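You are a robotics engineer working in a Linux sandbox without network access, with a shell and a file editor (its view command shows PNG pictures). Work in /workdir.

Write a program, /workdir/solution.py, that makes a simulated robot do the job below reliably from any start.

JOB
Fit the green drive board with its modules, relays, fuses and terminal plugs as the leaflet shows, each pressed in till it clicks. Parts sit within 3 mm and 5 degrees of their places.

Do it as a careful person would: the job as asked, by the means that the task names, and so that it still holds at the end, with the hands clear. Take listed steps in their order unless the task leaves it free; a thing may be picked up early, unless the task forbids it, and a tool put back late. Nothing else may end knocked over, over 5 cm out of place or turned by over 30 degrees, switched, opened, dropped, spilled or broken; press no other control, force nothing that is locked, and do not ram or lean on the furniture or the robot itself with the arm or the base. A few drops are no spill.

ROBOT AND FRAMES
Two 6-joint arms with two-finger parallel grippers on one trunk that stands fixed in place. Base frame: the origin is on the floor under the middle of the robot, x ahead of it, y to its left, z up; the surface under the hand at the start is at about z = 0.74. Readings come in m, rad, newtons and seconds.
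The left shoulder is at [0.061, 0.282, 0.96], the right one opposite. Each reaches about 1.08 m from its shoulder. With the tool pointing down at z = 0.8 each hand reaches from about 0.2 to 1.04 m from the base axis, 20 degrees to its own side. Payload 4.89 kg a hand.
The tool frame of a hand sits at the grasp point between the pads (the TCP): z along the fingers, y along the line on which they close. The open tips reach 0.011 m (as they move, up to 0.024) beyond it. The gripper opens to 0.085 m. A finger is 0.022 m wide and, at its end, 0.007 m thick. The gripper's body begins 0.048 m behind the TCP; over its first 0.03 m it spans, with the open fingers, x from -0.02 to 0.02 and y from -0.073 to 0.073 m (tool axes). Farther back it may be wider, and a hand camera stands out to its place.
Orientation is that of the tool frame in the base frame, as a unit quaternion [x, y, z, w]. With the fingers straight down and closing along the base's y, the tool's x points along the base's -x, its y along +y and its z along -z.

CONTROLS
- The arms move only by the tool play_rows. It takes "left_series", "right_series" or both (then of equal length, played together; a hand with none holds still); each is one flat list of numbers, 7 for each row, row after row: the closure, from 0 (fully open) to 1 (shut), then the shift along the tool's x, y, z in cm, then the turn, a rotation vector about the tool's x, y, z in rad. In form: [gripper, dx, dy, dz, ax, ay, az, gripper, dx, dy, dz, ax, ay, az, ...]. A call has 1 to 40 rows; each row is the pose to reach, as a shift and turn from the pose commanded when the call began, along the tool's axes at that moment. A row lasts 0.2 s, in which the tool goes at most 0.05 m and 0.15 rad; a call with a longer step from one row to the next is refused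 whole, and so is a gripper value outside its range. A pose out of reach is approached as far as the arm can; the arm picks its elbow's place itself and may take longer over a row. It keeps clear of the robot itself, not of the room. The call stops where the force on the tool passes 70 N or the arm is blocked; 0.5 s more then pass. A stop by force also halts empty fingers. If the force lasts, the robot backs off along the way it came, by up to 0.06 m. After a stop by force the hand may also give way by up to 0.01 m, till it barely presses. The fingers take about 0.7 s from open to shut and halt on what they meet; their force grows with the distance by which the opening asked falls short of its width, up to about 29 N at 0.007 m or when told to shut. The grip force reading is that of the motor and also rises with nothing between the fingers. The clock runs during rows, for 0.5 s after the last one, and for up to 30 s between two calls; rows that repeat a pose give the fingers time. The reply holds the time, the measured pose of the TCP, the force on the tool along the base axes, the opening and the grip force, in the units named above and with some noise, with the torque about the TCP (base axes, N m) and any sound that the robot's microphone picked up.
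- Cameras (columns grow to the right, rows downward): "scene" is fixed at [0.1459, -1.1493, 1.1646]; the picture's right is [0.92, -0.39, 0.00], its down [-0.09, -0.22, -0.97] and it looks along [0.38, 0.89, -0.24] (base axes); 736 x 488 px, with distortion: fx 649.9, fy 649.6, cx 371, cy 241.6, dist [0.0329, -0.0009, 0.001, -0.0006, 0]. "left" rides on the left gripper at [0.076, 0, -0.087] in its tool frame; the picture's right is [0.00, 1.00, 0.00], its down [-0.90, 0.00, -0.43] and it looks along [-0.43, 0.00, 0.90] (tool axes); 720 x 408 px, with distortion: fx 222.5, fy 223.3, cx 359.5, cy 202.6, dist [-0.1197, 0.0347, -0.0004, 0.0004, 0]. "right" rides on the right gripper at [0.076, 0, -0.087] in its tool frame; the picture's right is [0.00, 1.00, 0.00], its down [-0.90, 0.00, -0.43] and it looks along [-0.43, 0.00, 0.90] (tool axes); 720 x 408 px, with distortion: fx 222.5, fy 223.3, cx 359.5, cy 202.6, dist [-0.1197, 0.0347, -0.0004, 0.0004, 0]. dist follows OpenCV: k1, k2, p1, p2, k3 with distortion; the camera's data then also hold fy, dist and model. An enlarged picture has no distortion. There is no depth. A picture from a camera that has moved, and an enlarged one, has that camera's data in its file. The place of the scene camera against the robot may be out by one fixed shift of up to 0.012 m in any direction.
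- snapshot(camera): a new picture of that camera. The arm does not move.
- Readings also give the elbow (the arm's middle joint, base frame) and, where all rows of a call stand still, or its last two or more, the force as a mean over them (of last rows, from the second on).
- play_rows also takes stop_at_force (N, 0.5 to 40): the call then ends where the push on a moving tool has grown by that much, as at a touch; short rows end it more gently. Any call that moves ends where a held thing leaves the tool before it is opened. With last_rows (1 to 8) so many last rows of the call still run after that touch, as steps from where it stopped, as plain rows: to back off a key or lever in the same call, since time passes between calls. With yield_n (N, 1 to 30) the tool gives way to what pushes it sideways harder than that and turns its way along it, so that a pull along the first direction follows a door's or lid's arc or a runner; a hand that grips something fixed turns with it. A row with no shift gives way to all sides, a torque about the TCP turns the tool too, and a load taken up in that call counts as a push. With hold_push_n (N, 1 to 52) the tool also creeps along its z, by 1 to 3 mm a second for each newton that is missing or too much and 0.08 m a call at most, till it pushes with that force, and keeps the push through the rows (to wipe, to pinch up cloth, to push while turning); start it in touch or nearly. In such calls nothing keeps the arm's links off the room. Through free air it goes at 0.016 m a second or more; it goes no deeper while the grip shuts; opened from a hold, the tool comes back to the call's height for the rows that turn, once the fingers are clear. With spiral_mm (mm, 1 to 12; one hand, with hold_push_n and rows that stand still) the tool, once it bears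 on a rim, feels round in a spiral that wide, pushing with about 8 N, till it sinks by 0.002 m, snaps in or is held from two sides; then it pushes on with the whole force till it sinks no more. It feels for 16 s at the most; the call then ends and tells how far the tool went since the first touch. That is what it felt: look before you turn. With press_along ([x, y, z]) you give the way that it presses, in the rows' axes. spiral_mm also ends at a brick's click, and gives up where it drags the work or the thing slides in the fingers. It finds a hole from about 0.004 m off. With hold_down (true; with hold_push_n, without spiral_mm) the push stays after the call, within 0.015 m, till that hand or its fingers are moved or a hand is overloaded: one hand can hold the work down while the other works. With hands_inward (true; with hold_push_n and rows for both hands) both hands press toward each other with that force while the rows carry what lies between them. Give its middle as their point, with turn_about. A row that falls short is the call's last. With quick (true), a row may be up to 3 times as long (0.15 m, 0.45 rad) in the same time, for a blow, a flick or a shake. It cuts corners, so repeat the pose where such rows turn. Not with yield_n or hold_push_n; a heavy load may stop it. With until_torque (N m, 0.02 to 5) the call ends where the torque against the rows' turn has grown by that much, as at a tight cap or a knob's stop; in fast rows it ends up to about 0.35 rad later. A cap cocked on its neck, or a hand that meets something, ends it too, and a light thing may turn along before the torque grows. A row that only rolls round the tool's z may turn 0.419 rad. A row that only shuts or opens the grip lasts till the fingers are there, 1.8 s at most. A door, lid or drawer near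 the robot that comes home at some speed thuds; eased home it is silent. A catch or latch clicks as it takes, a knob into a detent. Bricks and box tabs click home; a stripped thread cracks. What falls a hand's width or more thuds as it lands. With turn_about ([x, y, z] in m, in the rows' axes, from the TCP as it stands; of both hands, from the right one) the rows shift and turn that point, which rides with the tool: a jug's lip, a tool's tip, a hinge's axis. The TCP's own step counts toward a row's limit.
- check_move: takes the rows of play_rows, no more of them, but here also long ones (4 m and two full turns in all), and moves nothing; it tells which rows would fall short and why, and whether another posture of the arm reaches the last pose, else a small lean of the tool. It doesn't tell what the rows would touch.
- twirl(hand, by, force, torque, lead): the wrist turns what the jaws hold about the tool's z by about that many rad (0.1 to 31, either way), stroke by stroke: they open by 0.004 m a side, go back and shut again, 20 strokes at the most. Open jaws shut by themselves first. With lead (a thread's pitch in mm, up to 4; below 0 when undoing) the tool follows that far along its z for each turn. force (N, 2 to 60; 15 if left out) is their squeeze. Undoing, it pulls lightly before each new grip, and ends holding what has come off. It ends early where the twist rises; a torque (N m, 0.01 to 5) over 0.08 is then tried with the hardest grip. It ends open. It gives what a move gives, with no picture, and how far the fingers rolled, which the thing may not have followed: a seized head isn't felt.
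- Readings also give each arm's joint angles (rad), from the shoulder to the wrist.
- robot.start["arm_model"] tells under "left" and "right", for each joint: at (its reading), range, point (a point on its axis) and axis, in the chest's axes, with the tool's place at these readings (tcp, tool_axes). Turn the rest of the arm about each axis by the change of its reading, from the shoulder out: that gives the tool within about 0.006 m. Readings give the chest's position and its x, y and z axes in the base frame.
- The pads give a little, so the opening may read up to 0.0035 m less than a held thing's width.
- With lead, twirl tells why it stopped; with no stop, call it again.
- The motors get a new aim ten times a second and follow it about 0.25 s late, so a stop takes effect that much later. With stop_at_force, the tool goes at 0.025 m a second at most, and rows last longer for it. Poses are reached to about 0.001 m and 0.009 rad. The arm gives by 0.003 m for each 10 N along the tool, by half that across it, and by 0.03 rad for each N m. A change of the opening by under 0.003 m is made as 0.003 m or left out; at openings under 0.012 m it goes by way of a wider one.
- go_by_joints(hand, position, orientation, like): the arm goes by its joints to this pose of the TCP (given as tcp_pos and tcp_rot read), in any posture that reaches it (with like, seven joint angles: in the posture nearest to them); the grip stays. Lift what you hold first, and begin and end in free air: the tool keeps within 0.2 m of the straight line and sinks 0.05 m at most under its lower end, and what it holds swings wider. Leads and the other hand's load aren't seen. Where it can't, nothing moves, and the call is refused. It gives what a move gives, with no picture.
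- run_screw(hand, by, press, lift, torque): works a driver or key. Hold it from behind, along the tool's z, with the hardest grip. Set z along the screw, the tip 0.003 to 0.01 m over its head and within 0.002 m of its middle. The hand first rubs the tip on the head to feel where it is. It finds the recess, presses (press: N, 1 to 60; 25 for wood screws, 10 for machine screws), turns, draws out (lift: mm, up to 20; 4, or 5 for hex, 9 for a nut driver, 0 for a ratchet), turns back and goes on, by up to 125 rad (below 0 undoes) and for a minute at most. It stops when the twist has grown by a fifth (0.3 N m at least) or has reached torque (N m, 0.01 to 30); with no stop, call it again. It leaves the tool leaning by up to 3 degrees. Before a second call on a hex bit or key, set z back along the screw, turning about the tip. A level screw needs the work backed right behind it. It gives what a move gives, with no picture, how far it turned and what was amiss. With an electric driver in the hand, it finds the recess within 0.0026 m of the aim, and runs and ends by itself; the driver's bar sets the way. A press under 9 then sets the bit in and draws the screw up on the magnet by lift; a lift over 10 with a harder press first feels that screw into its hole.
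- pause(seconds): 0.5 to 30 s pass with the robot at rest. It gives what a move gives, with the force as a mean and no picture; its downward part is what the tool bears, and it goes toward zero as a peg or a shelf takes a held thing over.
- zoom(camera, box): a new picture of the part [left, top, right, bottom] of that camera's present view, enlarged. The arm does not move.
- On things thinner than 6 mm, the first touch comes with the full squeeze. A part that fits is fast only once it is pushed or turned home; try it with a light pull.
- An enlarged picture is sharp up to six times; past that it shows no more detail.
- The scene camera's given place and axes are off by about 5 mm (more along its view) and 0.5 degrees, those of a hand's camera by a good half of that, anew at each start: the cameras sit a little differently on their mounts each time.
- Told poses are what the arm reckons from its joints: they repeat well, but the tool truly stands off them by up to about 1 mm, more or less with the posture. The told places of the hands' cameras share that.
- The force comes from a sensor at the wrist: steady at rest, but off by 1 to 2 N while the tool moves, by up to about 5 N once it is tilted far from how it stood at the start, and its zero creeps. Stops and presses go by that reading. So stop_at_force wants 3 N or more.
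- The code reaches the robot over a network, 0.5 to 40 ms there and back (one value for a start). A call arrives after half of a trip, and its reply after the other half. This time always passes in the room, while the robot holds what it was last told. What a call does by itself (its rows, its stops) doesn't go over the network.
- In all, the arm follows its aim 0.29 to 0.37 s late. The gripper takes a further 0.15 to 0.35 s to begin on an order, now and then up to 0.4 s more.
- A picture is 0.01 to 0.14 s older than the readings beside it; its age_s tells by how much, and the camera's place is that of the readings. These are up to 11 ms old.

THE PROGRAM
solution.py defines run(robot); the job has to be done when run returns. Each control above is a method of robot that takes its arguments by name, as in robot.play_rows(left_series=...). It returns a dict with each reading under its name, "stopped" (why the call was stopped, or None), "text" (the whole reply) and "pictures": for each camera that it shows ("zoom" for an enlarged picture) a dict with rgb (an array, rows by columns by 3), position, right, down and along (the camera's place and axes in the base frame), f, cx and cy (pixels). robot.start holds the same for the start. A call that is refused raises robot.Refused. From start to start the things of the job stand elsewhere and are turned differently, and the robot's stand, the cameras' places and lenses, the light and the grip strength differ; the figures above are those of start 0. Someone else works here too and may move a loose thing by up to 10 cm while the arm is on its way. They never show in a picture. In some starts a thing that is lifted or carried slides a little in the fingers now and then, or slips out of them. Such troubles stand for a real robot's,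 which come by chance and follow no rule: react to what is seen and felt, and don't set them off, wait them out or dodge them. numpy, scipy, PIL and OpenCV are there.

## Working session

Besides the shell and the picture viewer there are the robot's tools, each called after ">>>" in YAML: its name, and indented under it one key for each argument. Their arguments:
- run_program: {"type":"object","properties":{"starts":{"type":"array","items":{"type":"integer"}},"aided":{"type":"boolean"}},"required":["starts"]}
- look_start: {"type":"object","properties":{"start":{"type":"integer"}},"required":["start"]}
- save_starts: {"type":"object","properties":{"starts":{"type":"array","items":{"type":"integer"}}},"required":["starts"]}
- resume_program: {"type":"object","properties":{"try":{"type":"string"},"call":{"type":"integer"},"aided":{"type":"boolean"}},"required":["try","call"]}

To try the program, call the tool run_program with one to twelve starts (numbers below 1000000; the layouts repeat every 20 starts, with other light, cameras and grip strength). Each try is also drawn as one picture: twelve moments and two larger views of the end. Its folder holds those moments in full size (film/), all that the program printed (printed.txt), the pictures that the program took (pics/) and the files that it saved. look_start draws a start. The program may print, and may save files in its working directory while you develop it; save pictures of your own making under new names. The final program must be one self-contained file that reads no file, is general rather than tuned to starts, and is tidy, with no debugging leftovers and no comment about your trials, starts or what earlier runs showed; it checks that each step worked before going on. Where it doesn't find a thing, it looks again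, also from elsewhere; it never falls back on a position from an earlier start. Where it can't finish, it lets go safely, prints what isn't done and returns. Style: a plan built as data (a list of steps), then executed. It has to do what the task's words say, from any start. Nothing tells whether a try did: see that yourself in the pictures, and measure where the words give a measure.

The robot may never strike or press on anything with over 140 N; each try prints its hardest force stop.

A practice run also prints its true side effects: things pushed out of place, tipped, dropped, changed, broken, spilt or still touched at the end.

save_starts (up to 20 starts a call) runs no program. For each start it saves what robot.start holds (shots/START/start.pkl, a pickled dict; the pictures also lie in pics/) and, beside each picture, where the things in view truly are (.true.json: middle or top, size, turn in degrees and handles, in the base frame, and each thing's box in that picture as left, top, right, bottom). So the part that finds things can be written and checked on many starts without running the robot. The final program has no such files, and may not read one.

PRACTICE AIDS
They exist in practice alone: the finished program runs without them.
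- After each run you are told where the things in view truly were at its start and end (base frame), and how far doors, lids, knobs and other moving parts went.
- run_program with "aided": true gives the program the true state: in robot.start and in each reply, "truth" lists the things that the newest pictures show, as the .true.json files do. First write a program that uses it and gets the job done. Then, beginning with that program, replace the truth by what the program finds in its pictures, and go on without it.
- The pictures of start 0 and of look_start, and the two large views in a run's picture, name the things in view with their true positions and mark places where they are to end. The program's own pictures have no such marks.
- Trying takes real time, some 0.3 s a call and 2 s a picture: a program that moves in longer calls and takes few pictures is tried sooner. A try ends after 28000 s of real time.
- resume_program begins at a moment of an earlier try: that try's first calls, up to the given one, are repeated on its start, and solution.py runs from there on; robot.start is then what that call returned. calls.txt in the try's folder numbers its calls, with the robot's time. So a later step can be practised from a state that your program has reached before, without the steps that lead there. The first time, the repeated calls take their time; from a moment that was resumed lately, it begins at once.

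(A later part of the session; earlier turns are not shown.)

>>> run_program:
  starts: [0]
  aided: true

```text
start 0: the program ran to its end; ended at 4 s after 11 calls; force stops 0; side effects: none; picture: runs/003_start0/film.png
truly, at the start (base frame, m): drive board middle [0.682, -0.071, 0.754], turned 89.0 degrees; bridge module middle [0.533, 0.14, 0.753], turned 27.0 degrees; bridge module middle [0.599, -0.24, 0.753], turned 168.0 degrees; controller module middle [0.759, 0.09, 0.749], turned -66.0 degrees; converter module middle [0.828, -0.209, 0.75], turned 77.0 degrees; radio module middle [0.744, 0.175, 0.749], turned 68.0 degrees; grey relay middle [0.528, 0.074, 0.753], turned 92.0 degrees; grey relay middle [0.83, -0.308, 0.753], turned 44.0 degrees; yellow fuse middle [0.504, -0.289, 0.744], turned 45.0 degrees; pink fuse middle [0.835, -0.1, 0.744], turned 155.0 degrees; green terminal plug middle [0.586, 0.084, 0.747], turned -108.0 degrees; green terminal plug middle [0.692, -0.36, 0.747], turned 164.0 degrees; orange terminal plug middle [0.801, -0.006, 0.747], turned -146.0 degrees; brass thumb nut middle [0.665, 0.31, 0.747], turned -90.0 degrees; green axle collar middle [0.595, 0.33, 0.749], turned -90.0 degrees; black post sleeve middle [0.75, 0.315, 0.759], turned -90.0 degrees
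truly, at the end (base frame, m): drive board middle [0.682, -0.071, 0.754], turned 89.0 degrees; bridge module middle [0.533, 0.14, 0.753], turned 27.0 degrees; bridge module middle [0.599, -0.24, 0.753], turned 168.0 degrees; controller module middle [0.759, 0.09, 0.749], turned -66.0 degrees; converter module middle [0.828, -0.209, 0.75], turned 77.0 degrees; radio module middle [0.744, 0.175, 0.749], turned 68.0 degrees; grey relay middle [0.528, 0.074, 0.753], turned 92.0 degrees; grey relay middle [0.83, -0.308, 0.753], turned 44.0 degrees; yellow fuse middle [0.504, -0.289, 0.744], turned 45.0 degrees; pink fuse middle [0.835, -0.1, 0.744], turned 155.0 degrees; green terminal plug middle [0.586, 0.084, 0.747], turned -108.0 degrees; green terminal plug middle [0.692, -0.36, 0.747], turned 164.0 degrees; orange terminal plug middle [0.801, -0.006, 0.747], turned -146.0 degrees; fuse stand middle [0.76, -0.265, 0.747], turned -90.0 degrees; brass thumb nut middle [0.665, 0.31, 0.747], turned -90.0 degrees; leaflet middle [0.974, -0.055, 0.873], turned -90.0 degrees
t joints allow a turn about the tool's z of: [2.793, -3.142]
chest position: [0.0001, -0.0, 0.96]
chest axes: [[1.0, 0.0001, 0.0], [-0.0001, 1.0, 0.0], [0.0, 0.0, 1.0]]
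[]
taken
['right']
{'position': array([ 0.6995, -0.1502,  1.04  ]), 'right': array([0.0027, 1.    , 0.0023]), 'down': array([ 0.6004, -0.0035,  0.7997]), 'along': array([ 0.7997, -0.0008, -0.6005]), 'f': 751.1, 'cx': 778.0, 'cy': 453.9, 'age_s': 0.035} (411, 720, 3)
{'position': array([ 0.6995, -0.1502,  1.0399]), 'right': array([0.0026, 1.    , 0.0023]), 'down': array([ 0.6003, -0.0035,  0.7997]), 'along': array([ 7.998e-01, -7.000e-04, -6.003e-01]), 'f': 766.8, 'cx': 783.5, 'cy': 83.2, 'age_s': 0.045} (411, 720, 3)
{'position': array([ 0.6995, -0.1502,  1.0399]), 'right': array([0.0024, 1.    , 0.0024]), 'down': array([ 0.6   , -0.0034,  0.8   ]), 'along': array([ 8.e-01, -5.e-04, -6.e-01]), 'f': 793.2, 'cx': 339.1, 'cy': 455.9, 'age_s': 0.042} (411, 720, 3)
{'position': array([ 0.6995, -0.1502,  1.0399]), 'right': array([0.0024, 1.    , 0.0025]), 'down': array([ 0.5999, -0.0034,  0.8   ]), 'along': array([ 8.e-01, -4.e-04, -6.e-01]), 'f': 813.1, 'cx': 338.9, 'cy': 83.3, 'age_s': 0.019} (411, 720, 3)
{'position': array([ 0.6995, -0.1502,  1.0399]), 'right': array([0.0023, 1.    , 0.0025]), 'down': array([ 0.5999, -0.0034,  0.8001]), 'along': array([ 8.001e-01, -4.000e-04, -5.999e-01]), 'f': 749.2, 'cx': -96.8, 'cy': 453.8, 'age_s': 0.029} (411, 720, 3)
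{'position': array([ 0.6995, -0.1502,  1.0399]), 'right': array([0.0022, 1.    , 0.0026]), 'down': array([ 0.5997, -0.0035,  0.8002]), 'along': array([ 8.002e-01, -2.000e-04, -5.997e-01]), 'f': 763.6, 'cx': -103.0, 'cy': 83.2, 'age_s': 0.025} (411, 720, 3)
time: 4.4
left_tcp_pos: [0.6373, 0.2889, 0.9954]
left_tcp_rot: [-0.001, 1.0, 0.0, 0.0]
left_force: [0.0, -0.1, 0.6]
left_moment: [0.01, 0.0, 0.0]
left_gripper_width: 0.0853
left_gripper_force: 0.0
left_joint angles: [-0.005, 0.257, 0.0, 1.662, 1.918, 1.571, -0.003]
left_elbow: [0.1679, 0.414, 1.3713]
right_tcp_pos: [0.7133, -0.0714, 0.8192]
right_tcp_rot: [0.002, 0.976, 0.001, -0.22]
right_force: [0.2, 0.3, -0.2]
right_moment: [-0.05, 0.04, -0.01]
right_gripper_width: 0.0853
right_gripper_force: 0.1
right_joint angles: [0.271, 0.993, 0.0, 0.869, 1.433, 1.456, 0.248]
right_elbow: [0.4011, -0.3182, 1.1919]
right joints allow a turn about the tool's z of: [2.793, -3.316]
chest position: [0.0002, -0.0, 0.96]
chest axes: [[1.0, 0.0001, -0.0001], [-0.0001, 1.0, 0.0001], [0.0001, -0.0001, 1.0]]
```

```bash
cd /workdir; ls runs/003_start0/pics; cat > dev/mont.py <<'EOF'
import sys,cv2,numpy as np
# usage: mont.py out cols [rot] files...
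out=sys.argv[1]; cols=int(sys.argv[2]); fs=sys.argv[3:]
rot=False; sc=1
if fs[0]=='rot': rot=True; fs=fs[1:]
if fs[0].startswith('s='): sc=float(fs[0][2:]); fs=fs[1:]
ims=[]
for f in fs:
    im=cv2.imread(f)
    if rot: im=im[::-1,::-1].copy()
    if sc!=1: im=cv2.resize(im,None,fx=sc,fy=sc,interpolation=cv2.INTER_AREA if sc<1 else cv2.INTER_CUBIC)
    cv2.putText(im,f.split('/')[-1][:-4],(3,12),0,0.4,(0,255,255),1)
    ims.append(im)
h=max(i.shape[0] for i in ims); w=max(i.shape[1] for i in ims)
W=np.zeros((h*((len(ims)+cols-1)//cols),w*cols,3),np.uint8)
for k,im in enumerate(ims): W[k//cols*h:k//cols*h+im.shape[0],k%cols*w:k%cols*w+im.shape[1]]=im
cv2.imwrite(out,W)
EOF
python3 dev/mont.py /tmp/a.png 2 rot runs/003_start0/pics/002_right.png runs/003_start0/pics/00[3-8]_zoom.png runs/003_start0/pics/010_right.png runs/003_start0/pics/011_zoom.png
```

```text
000_left.json
000_left.png
000_right.json
000_right.png
000_scene.json
000_scene.png
002_right.json
002_right.png
003_zoom.json
003_zoom.png
004_zoom.json
004_zoom.png
005_zoom.json
005_zoom.png
006_zoom.json
006_zoom.png
007_zoom.json
007_zoom.png
008_zoom.json
008_zoom.png
010_right.json
010_right.png
011_zoom.json
011_zoom.png
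```

View /tmp/a.png

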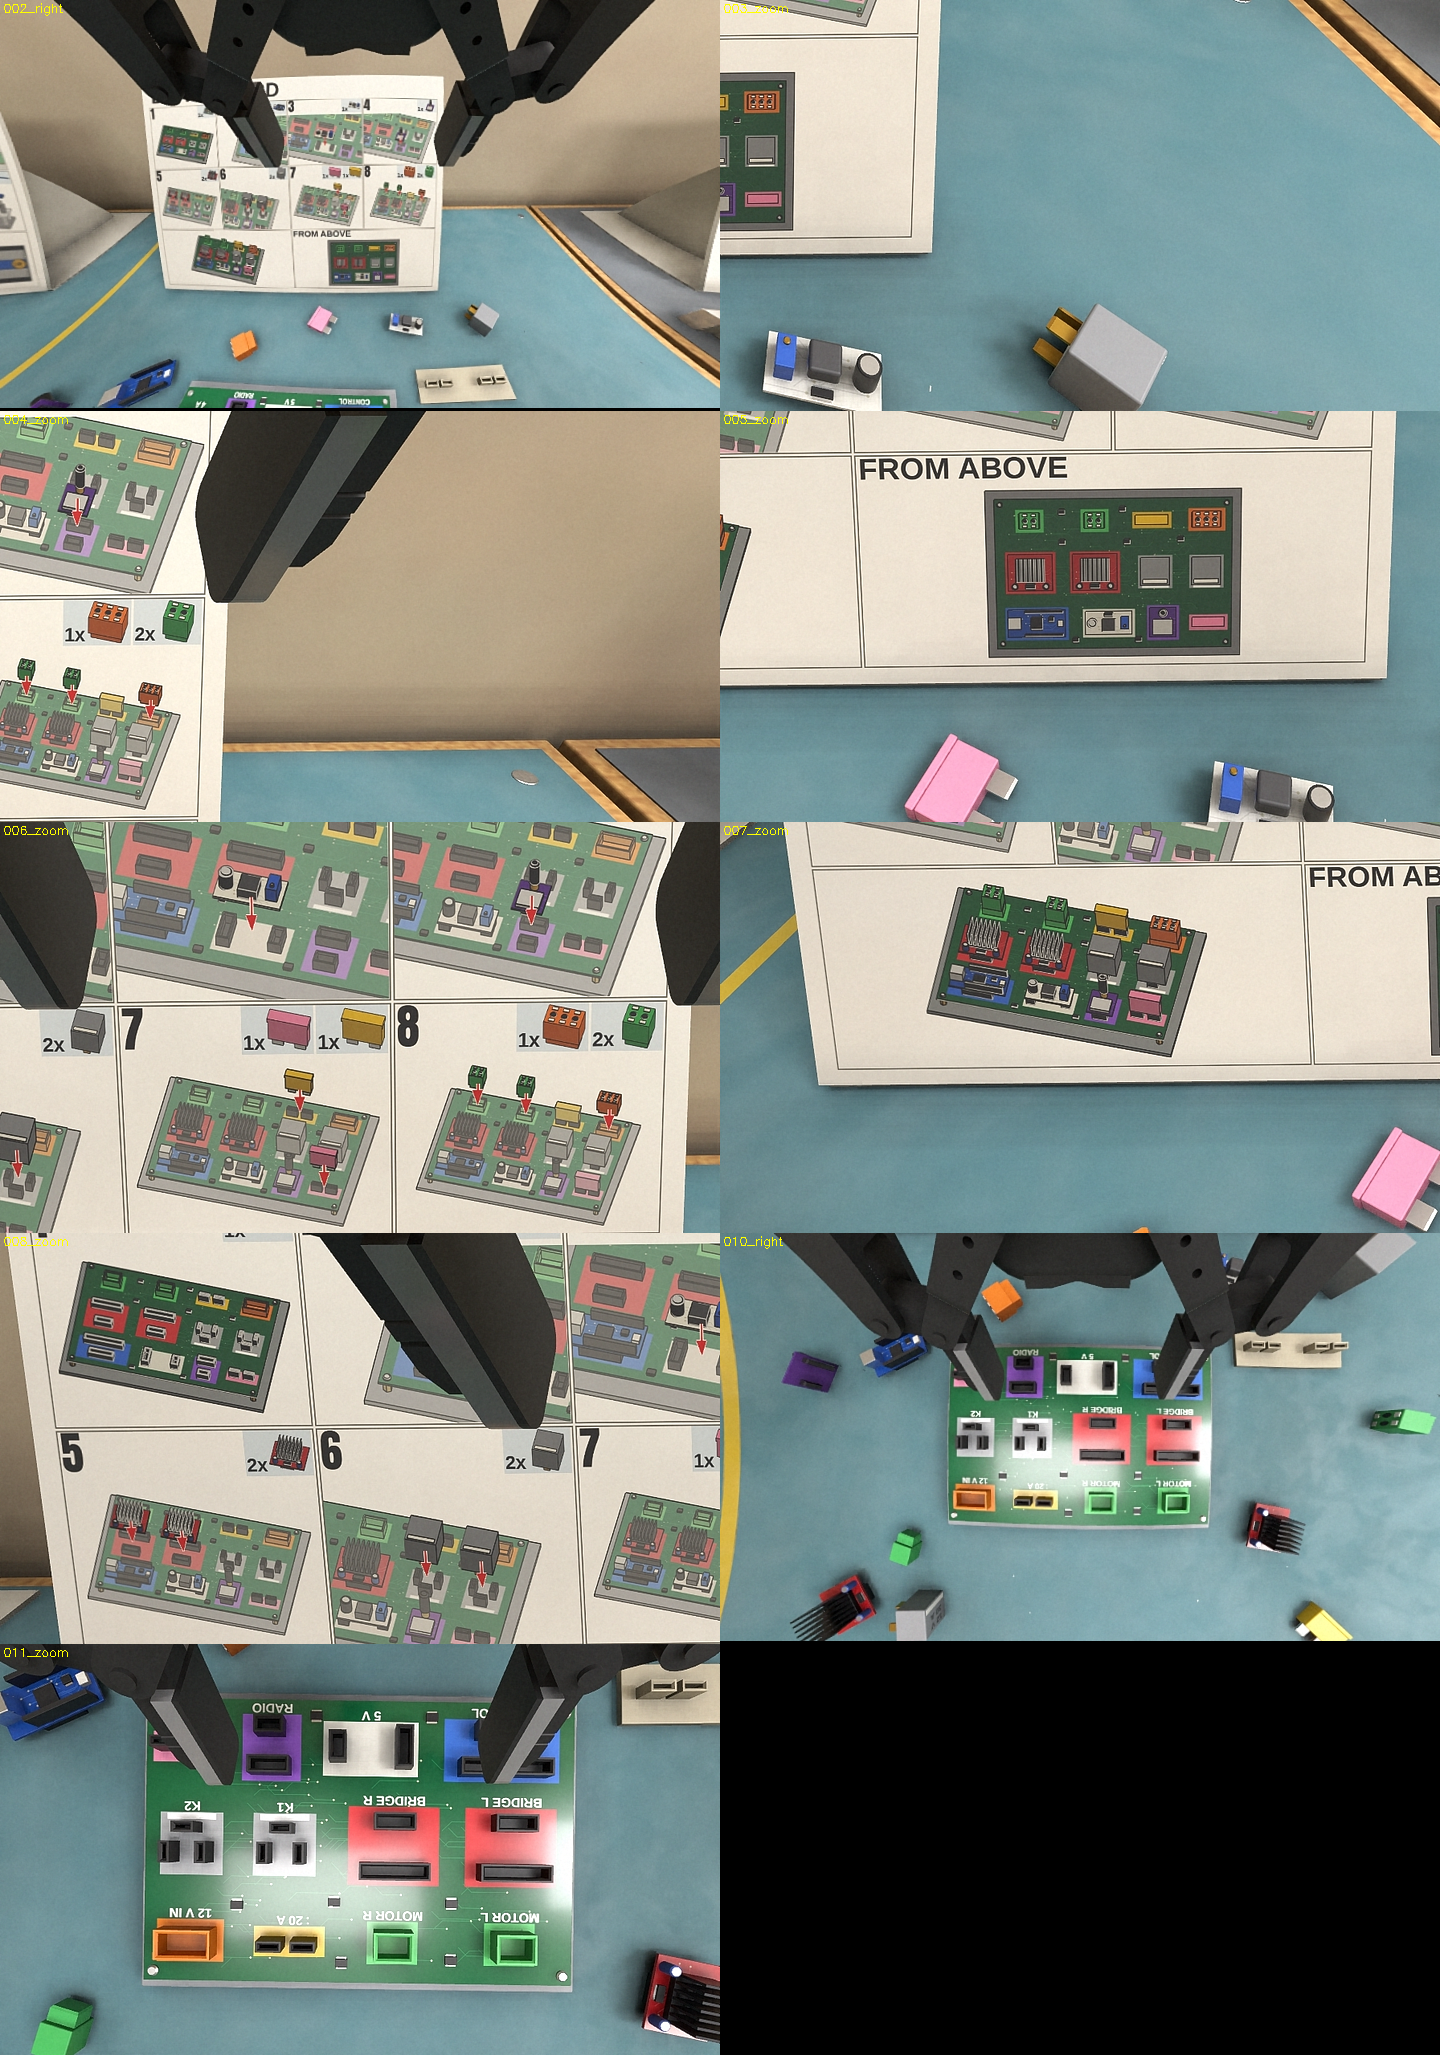

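```bash
cd /workdir; cat > dev/base.py <<'EOF'
import numpy as np, cv2, pickle, os, sys, time
from scipy.spatial.transform import Rotation as Rot
def unit(v):
    v=np.asarray(v,float); return v/np.linalg.norm(v)
def Rz(a): return Rot.from_rotvec([0,0,a]).as_matrix()
def Ry(a): return Rot.from_rotvec([0,a,0]).as_matrix()
DOWN=np.diag([-1.0,1.0,-1.0])
def TR(yaw,tilt=0): return Rz(yaw)@DOWN@Ry(tilt)
class Arm:
    """pose = p, yaw, tilt"""
    def __init__(s,robot,side,st):
        s.r=robot; s.side=side; s.st=st; s.g=0.0; s.yaw=0; s.tilt=0; s.sync()
    def sync(s):
        l=s.st['last']
        s.p=np.array(l[s.side+'_tcp_pos'],float); s.R=Rot.from_quat(l[s.side+'_tcp_rot']).as_matrix()
    def meas(s): return np.array(s.st['last'][s.side+'_tcp_pos'])
    def move(s,p=None,yaw=None,tilt=None,g=None,step=0.04,turn=0.13,hold=0,**kw):
        p=s.p if p is None else np.array(p,float); yaw=s.yaw if yaw is None else yaw; tilt=s.tilt if tilt is None else tilt
        g=s.g if g is None else g
        n=max(1,int(np.ceil(max(np.linalg.norm(p-s.p)/step,np.hypot(yaw-s.yaw,tilt-s.tilt)/turn))))
        path=[(s.p+(p-s.p)*i/n,TR(s.yaw+(yaw-s.yaw)*i/n,s.tilt+(tilt-s.tilt)*i/n)) for i in list(range(1,n+1))+[n]*hold]
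        s.yaw=yaw; s.tilt=tilt; s.g=g
        while path:
            part,path=path[:22],path[22:]
            rows=[]
            for q,R in part: rows+=[g]+list(s.R.T@(q-s.p)*100)+list(Rot.from_matrix(s.R.T@R).as_rotvec())
            o=s.r.play_rows(**{s.side+'_series':[float(x) for x in rows]},**kw)
            s.st['last']=o; s.p,s.R=part[-1]
            if o['stopped']: print('stopped',o['stopped']); s.sync(); return o
        return o
    def campose(s):
        l=s.st['last']; p=np.array(l[s.side+'_tcp_pos']); R=Rot.from_quat(l[s.side+'_tcp_rot']).as_matrix()
        return p+R@CAM_P,R@CAM_R
    def zoom(s,X,size,name=None):
        c,C=s.campose(); v=C.T@(np.array(X)-c); f=s.r.start['pictures'][s.side]
        uv=cv2.projectPoints(v[None],np.zeros(3),np.zeros(3),np.array([[f['f'],0,f['cx']],[0,f['fy'],f['cy']],[0,0,1]]),f['dist'])[0].ravel()
        h=max(34,f['f']*size/v[2]/2); w=h*720/408
        box=[int(max(0,uv[0]-w)),int(max(0,uv[1]-h)),int(min(720,uv[0]+w)),int(min(408,uv[1]+h))]
        pic=s.r.zoom(camera=s.side,box=box)['pictures']['zoom']
        pic['side']=s.side; pic['width']=s.st['last'][s.side+'_gripper_width']
        if name: savepic(name,pic)
        return pic
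CAM_P=np.array([0.076,0,-0.087]); CAM_R=np.c_[[0,1,0],unit([-0.9024,0,-0.431]),unit([-0.431,0,0.9024])]
def savepic(name,pic):
    cv2.imwrite(name+'.png',pic['rgb'][:,:,::-1])
    pickle.dump(pic,open(name+'.pkl','wb'))
EOF
cat > solution.py <<'EOF'
import sys; sys.path.insert(0,'/workdir/dev')
from base import *
def run(robot):
    st={'last':robot.start}
    L=Arm(robot,'left',st); R=Arm(robot,'right',st)
    T=robot.start['truth']
    pickle.dump(robot.start,open('start.pkl','wb'))
    L.move([0.45,0.5,1.05])
    things=[t for t in T[:13]]+[{'name':'stand','centre':[0.76,-0.265,0.747],'size':[0.1,0.03,0.014]}]
    for k,t in enumerate(things):
        c=np.array(t['centre']); nm=t['name'].split()[0]
        size=max(0.05,max(t['size'])*1.0)
        base=0.5
        for j,yaw in enumerate([-2.2,-1.1,0,1.1,2.2,3.2]):
            Rm=TR(yaw)
            cam=c+Rm@np.array([0.125,0,-0.135])
            if k==0: cam=c+Rm@np.array([0.06,0,-0.20])
            if cam[0]>0.88 or np.hypot(cam[0]-0.06,cam[1]+0.42)>0.95: continue
            R.move(cam-Rm@CAM_P,yaw,hold=1)
            R.zoom(c,size,f'{k:02d}{nm}_{j}')
        Rm=TR(0); cam=c+np.array([0,0,0.14 if k else 0.22]); cam[0]=min(cam[0],0.80)
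        R.move(cam-Rm@CAM_P,0,hold=1); R.zoom(c,size,f'{k:02d}{nm}_top')
        if k==0:
            # close views of the sockets
            for a in (-0.075,0,0.075):
                for b in (-0.045,0,0.045):
                    X=c+np.array([b,a,0.01]); R.move(X+np.array([0,0,0.13])-Rm@CAM_P,0,hold=1); R.zoom(X,0.05,f'sock_{a}_{b}')
    R.move([0.6,-0.3,0.9],0)
    for g in (0,0.3,0.5,0.7,0.85,1):
        o=R.move(g=g,hold=4); print(g,o['right_gripper_width'],o['right_gripper_force'])
        R.zoom(R.meas()+np.array([0,0,-0.005]),0.065,f'fing_{g}')
EOF
```

```text
(no output)
```

>>> run_program:
  starts: [0]
  aided: true

```text
start 0: the program crashed; ended at 128 s after 94 calls; force stops 1, the hardest at 90 N; side effects: none; picture: runs/004_start0/film.png
truly, at the start (base frame, m): drive board middle [0.682, -0.071, 0.754], turned 89.0 degrees; bridge module middle [0.533, 0.14, 0.753], turned 27.0 degrees; bridge module middle [0.599, -0.24, 0.753], turned 168.0 degrees; controller module middle [0.759, 0.09, 0.749], turned -66.0 degrees; converter module middle [0.828, -0.209, 0.75], turned 77.0 degrees; radio module middle [0.744, 0.175, 0.749], turned 68.0 degrees; grey relay middle [0.528, 0.074, 0.753], turned 92.0 degrees; grey relay middle [0.83, -0.308, 0.753], turned 44.0 degrees; yellow fuse middle [0.504, -0.289, 0.744], turned 45.0 degrees; pink fuse middle [0.835, -0.1, 0.744], turned 155.0 degrees; green terminal plug middle [0.586, 0.084, 0.747], turned -108.0 degrees; green terminal plug middle [0.692, -0.36, 0.747], turned 164.0 degrees; orange terminal plug middle [0.801, -0.006, 0.747], turned -146.0 degrees; brass thumb nut middle [0.665, 0.31, 0.747], turned -90.0 degrees; green axle collar middle [0.595,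 0.33, 0.749], turned -90.0 degrees; black post sleeve middle [0.75, 0.315, 0.759], turned -90.0 degrees
truly, at the end (base frame, m): drive board middle [0.634, -0.062, 0.754], turned 89.0 degrees; bridge module middle [0.533, 0.14, 0.753], turned 27.0 degrees; bridge module middle [0.599, -0.24, 0.753], turned 168.0 degrees; controller module middle [0.759, 0.09, 0.749], turned -66.0 degrees; converter module middle [0.828, -0.209, 0.75], turned 77.0 degrees; radio module middle [0.744, 0.175, 0.749], turned 68.0 degrees; grey relay middle [0.528, 0.074, 0.753], turned 92.0 degrees; grey relay middle [0.83, -0.308, 0.753], turned 44.0 degrees; yellow fuse middle [0.504, -0.289, 0.744], turned 45.0 degrees; pink fuse middle [0.835, -0.1, 0.744], turned 155.0 degrees; green terminal plug middle [0.586, 0.084, 0.747], turned -108.0 degrees; green terminal plug middle [0.692, -0.36, 0.747], turned 164.0 degrees; orange terminal plug middle [0.801, -0.006, 0.747], turned -146.0 degrees; fuse stand middle [0.76, -0.265, 0.747], turned -90.0 degrees; leaflet middle [1.002, -0.092, 0.873], turned -90.0 degrees; blue bearing bridge middle [0.595, 0.545, 0.755], turned -90.0 degrees
stopped stopped in row 9 (right hand): the force on the tool passed its limit at 90 N (the readings are from after the stop); the commanded pose is now the measured one
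Traceback (most recent call last):
  File "solution.py", line 20, in run
    R.zoom(c,size,f'{k:02d}{nm}_{j}')
    ~~~~~~^^^^^^^^^^^^^^^^^^^^^^^^^^^
  File "/workdir/dev/base.py", line 39, in zoom
    pic=s.r.zoom(camera=s.side,box=box)['pictures']['zoom']
        ~~~~~~~~^^^^^^^^^^^^^^^^^^^^^^^
Refused: -2737002 is not a number from 0 to 720
```

```bash
cd /workdir; ls runs
```

```text
002_start0
003_start0
004_start0
```

View /workdir/runs/004_start0/film.png

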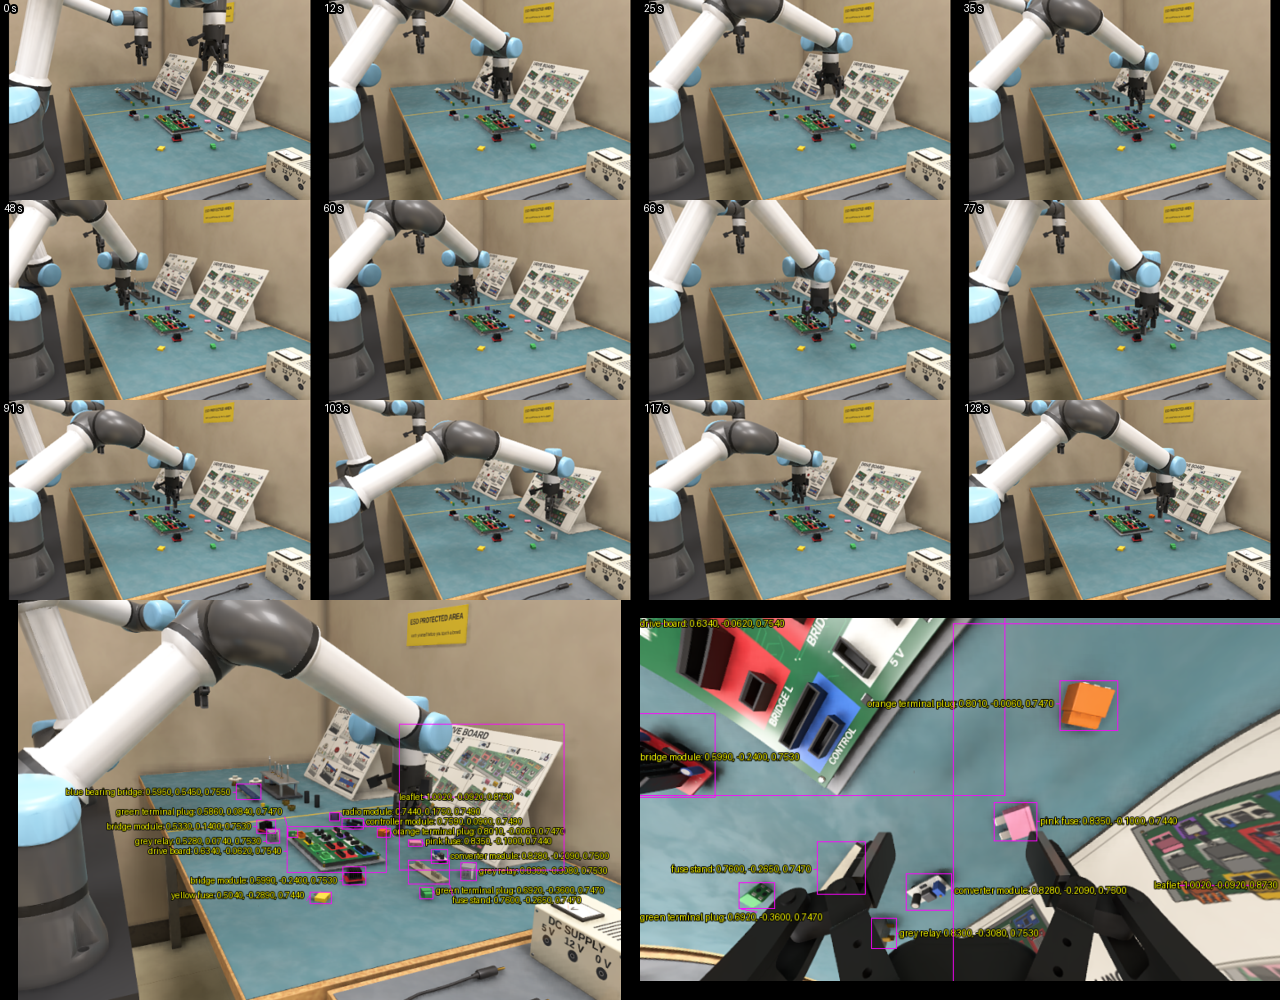

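```bash
cd /workdir; ls runs/004_start0/*.png | xargs -n1 basename | tr '\n' ' '; tail -22 runs/004_start0/calls.txt; ls runs/004_start0/film
```

```text
00drive_0.png 00drive_1.png 00drive_2.png 00drive_3.png 00drive_4.png 00drive_5.png 00drive_top.png 01bridge_0.png 01bridge_1.png 01bridge_2.png 01bridge_3.png 01bridge_4.png 01bridge_5.png 01bridge_top.png 02bridge_0.png 02bridge_1.png 02bridge_2.png 02bridge_3.png 02bridge_4.png 02bridge_5.png 02bridge_top.png 03controller_1.png 03controller_2.png 03controller_3.png 03controller_4.png 03controller_top.png 04converter_1.png 04converter_2.png 04converter_3.png 04converter_top.png 05radio_1.png 05radio_2.png 05radio_3.png 05radio_4.png 05radio_top.png film.png sock_-0.075_-0.045.png sock_-0.075_0.045.png sock_-0.075_0.png sock_0.075_-0.045.png sock_0.075_0.045.png sock_0.075_0.png sock_0_-0.045.png sock_0_0.045.png sock_0_0.png 72 96.6 s zoom
73 100.2 s play_rows
74 100.2 s zoom
75 102.8 s play_rows
76 102.8 s zoom
77 105.5 s play_rows
78 105.5 s zoom
79 108.1 s play_rows
80 108.1 s zoom
81 110.7 s play_rows
82 110.7 s zoom
83 114.0 s play_rows
84 114.0 s zoom
85 116.6 s play_rows
86 116.6 s zoom
87 119.3 s play_rows
88 119.3 s zoom
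89 121.9 s play_rows
90 121.9 s zoom
91 124.0 s play_rows
92 124.0 s zoom
93 128.2 s play_rows
00_0s.png
01_12s.png
02_25s.png
03_35s.png
04_48s.png
05_60s.png
06_66s.png
07_77s.png
08_91s.png
09_103s.png
10_117s.png
11_128s.png
```

```bash
cd /workdir; python3 -c "
import pickle,glob,os
for f in sorted(glob.glob('runs/004_start0/*.pkl'),key=os.path.getmtime)[1:]:
    p=pickle.load(open(f,'rb')); print(os.path.basename(f),p['position'],p['along'].round(2),round(p['f']))
" | tail -26; python3 dev/mont.py /tmp/a.png 3 s=0.66 runs/004_start0/film/0[1-9]*.png runs/004_start0/film/1*.png
```

```text
01bridge_2.pkl [0.4079 0.1394 0.8889] [ 0.43  0.01 -0.9 ] 1286
01bridge_3.pkl [0.4766 0.0274 0.8885] [ 0.19  0.39 -0.9 ] 1286
01bridge_4.pkl [0.6071 0.0386 0.8891] [-0.25  0.35 -0.9 ] 1286
01bridge_5.pkl [0.6583 0.1469 0.8888] [-0.43 -0.02 -0.9 ] 1286
01bridge_top.pkl [0.5327 0.1397 0.8935] [ 0.43 -0.   -0.9 ] 934
02bridge_0.pkl [ 0.6725 -0.1392  0.889 ] [-0.25 -0.35 -0.9 ] 1286
02bridge_1.pkl [ 0.543  -0.1284  0.8889] [ 0.19 -0.38 -0.9 ] 1286
02bridge_2.pkl [ 0.4741 -0.24    0.889 ] [ 0.43  0.   -0.9 ] 1286
02bridge_3.pkl [ 0.5425 -0.3517  0.8887] [ 0.19  0.38 -0.9 ] 1286
02bridge_4.pkl [ 0.673  -0.3418  0.8882] [-0.26  0.35 -0.9 ] 1286
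02bridge_5.pkl [ 0.7228 -0.239   0.889 ] [-0.43  0.   -0.9 ] 1288
02bridge_top.pkl [ 0.5978 -0.2381  0.8938] [ 0.43 -0.03 -0.9 ] 947
03controller_1.pkl [0.727  0.196  0.8842] [ 0.17 -0.4  -0.9 ] 1276
03controller_2.pkl [0.6517 0.0879 0.8842] [ 0.43 -0.02 -0.9 ] 1278
03controller_3.pkl [ 0.7141 -0.0269  0.8843] [ 0.22  0.37 -0.9 ] 1274
03controller_4.pkl [ 0.8456 -0.0247  0.8837] [-0.24  0.36 -0.9 ] 1254
03controller_top.pkl [0.7703 0.0449 0.8879] [ 0.41  0.14 -0.9 ] 879
04converter_1.pkl [ 0.8417 -0.1287  0.8859] [ 0.31 -0.29 -0.9 ] 1045
04converter_2.pkl [ 0.8142 -0.2571  0.8841] [ 0.41  0.14 -0.9 ] 1017
04converter_3.pkl [ 0.8603 -0.327   0.8987] [ 0.29  0.37 -0.88] 1186
04converter_top.pkl [ 0.7984 -0.2104  0.8918] [ 0.43  0.01 -0.9 ] 1106
05radio_1.pkl [0.6822 0.2844 0.8882] [ 0.19 -0.38 -0.91] 1284
05radio_2.pkl [0.6154 0.173  0.8893] [ 0.42  0.   -0.91] 1284
05radio_3.pkl [0.6841 0.0613 0.8883] [ 0.18  0.39 -0.9 ] 1282
05radio_4.pkl [0.8147 0.0729 0.8867] [-0.27  0.35 -0.9 ] 1289
05radio_top.pkl [0.7701 0.073  0.8886] [ 0.08  0.43 -0.9 ] 1278
```

View /tmp/a.png

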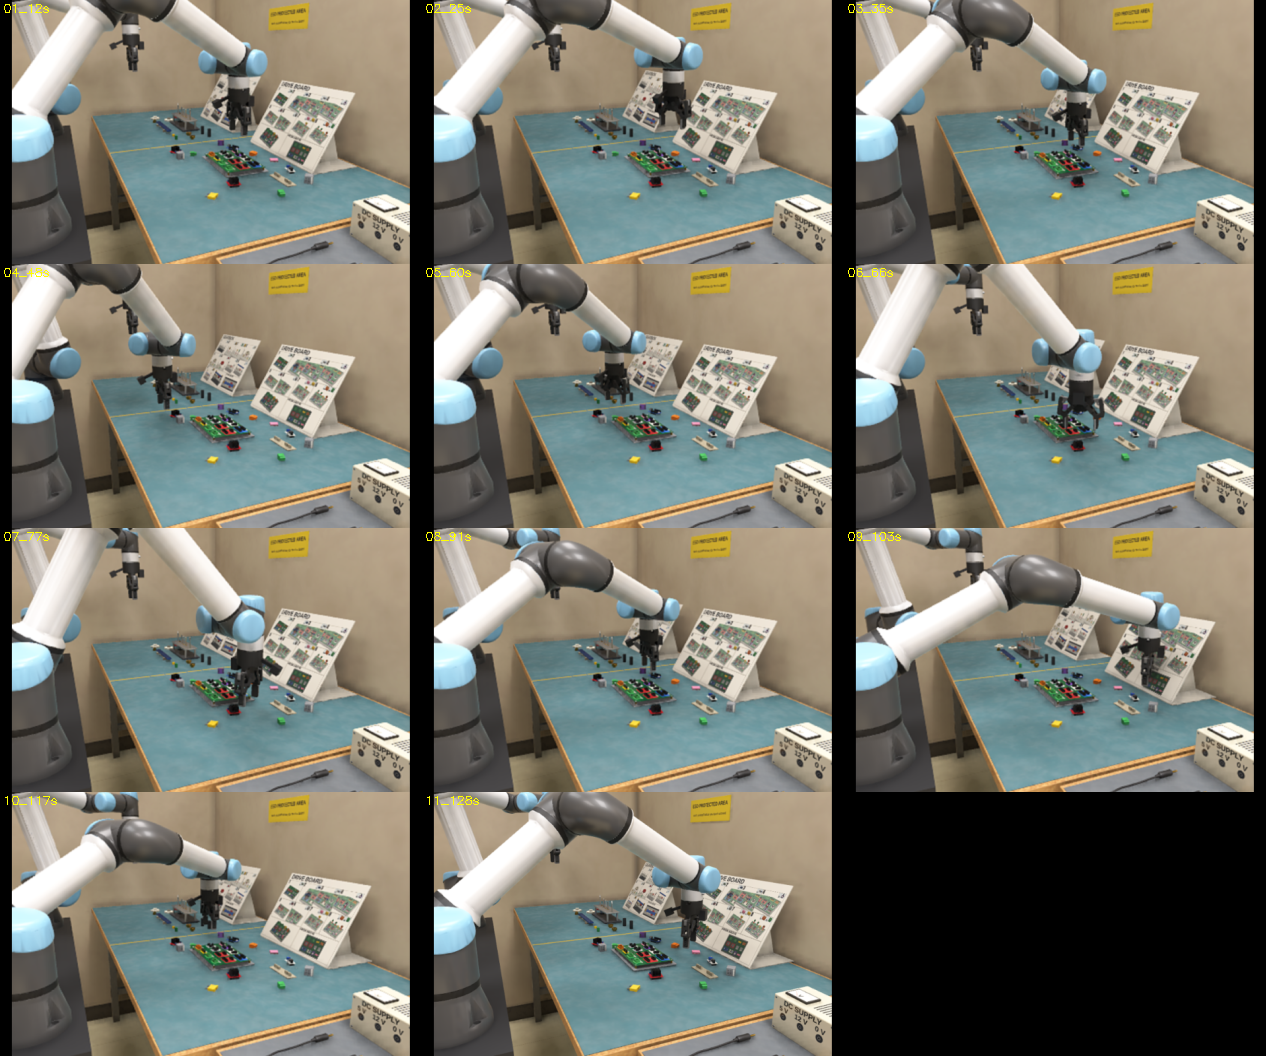

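```bash
cd /workdir/runs/004_start0; python3 ../../dev/mont.py /tmp/a.png 2 00drive_2.png 00drive_top.png sock_-0.075_-0.045.png sock_0_0.png sock_0.075_0.png sock_0.075_-0.045.png;  python3 ../../dev/mont.py /tmp/b.png 2 02bridge_[0245].png 02bridge_top.png 03controller_[1-4].png 05radio_[1-3].png
```

```text
(no output)
```

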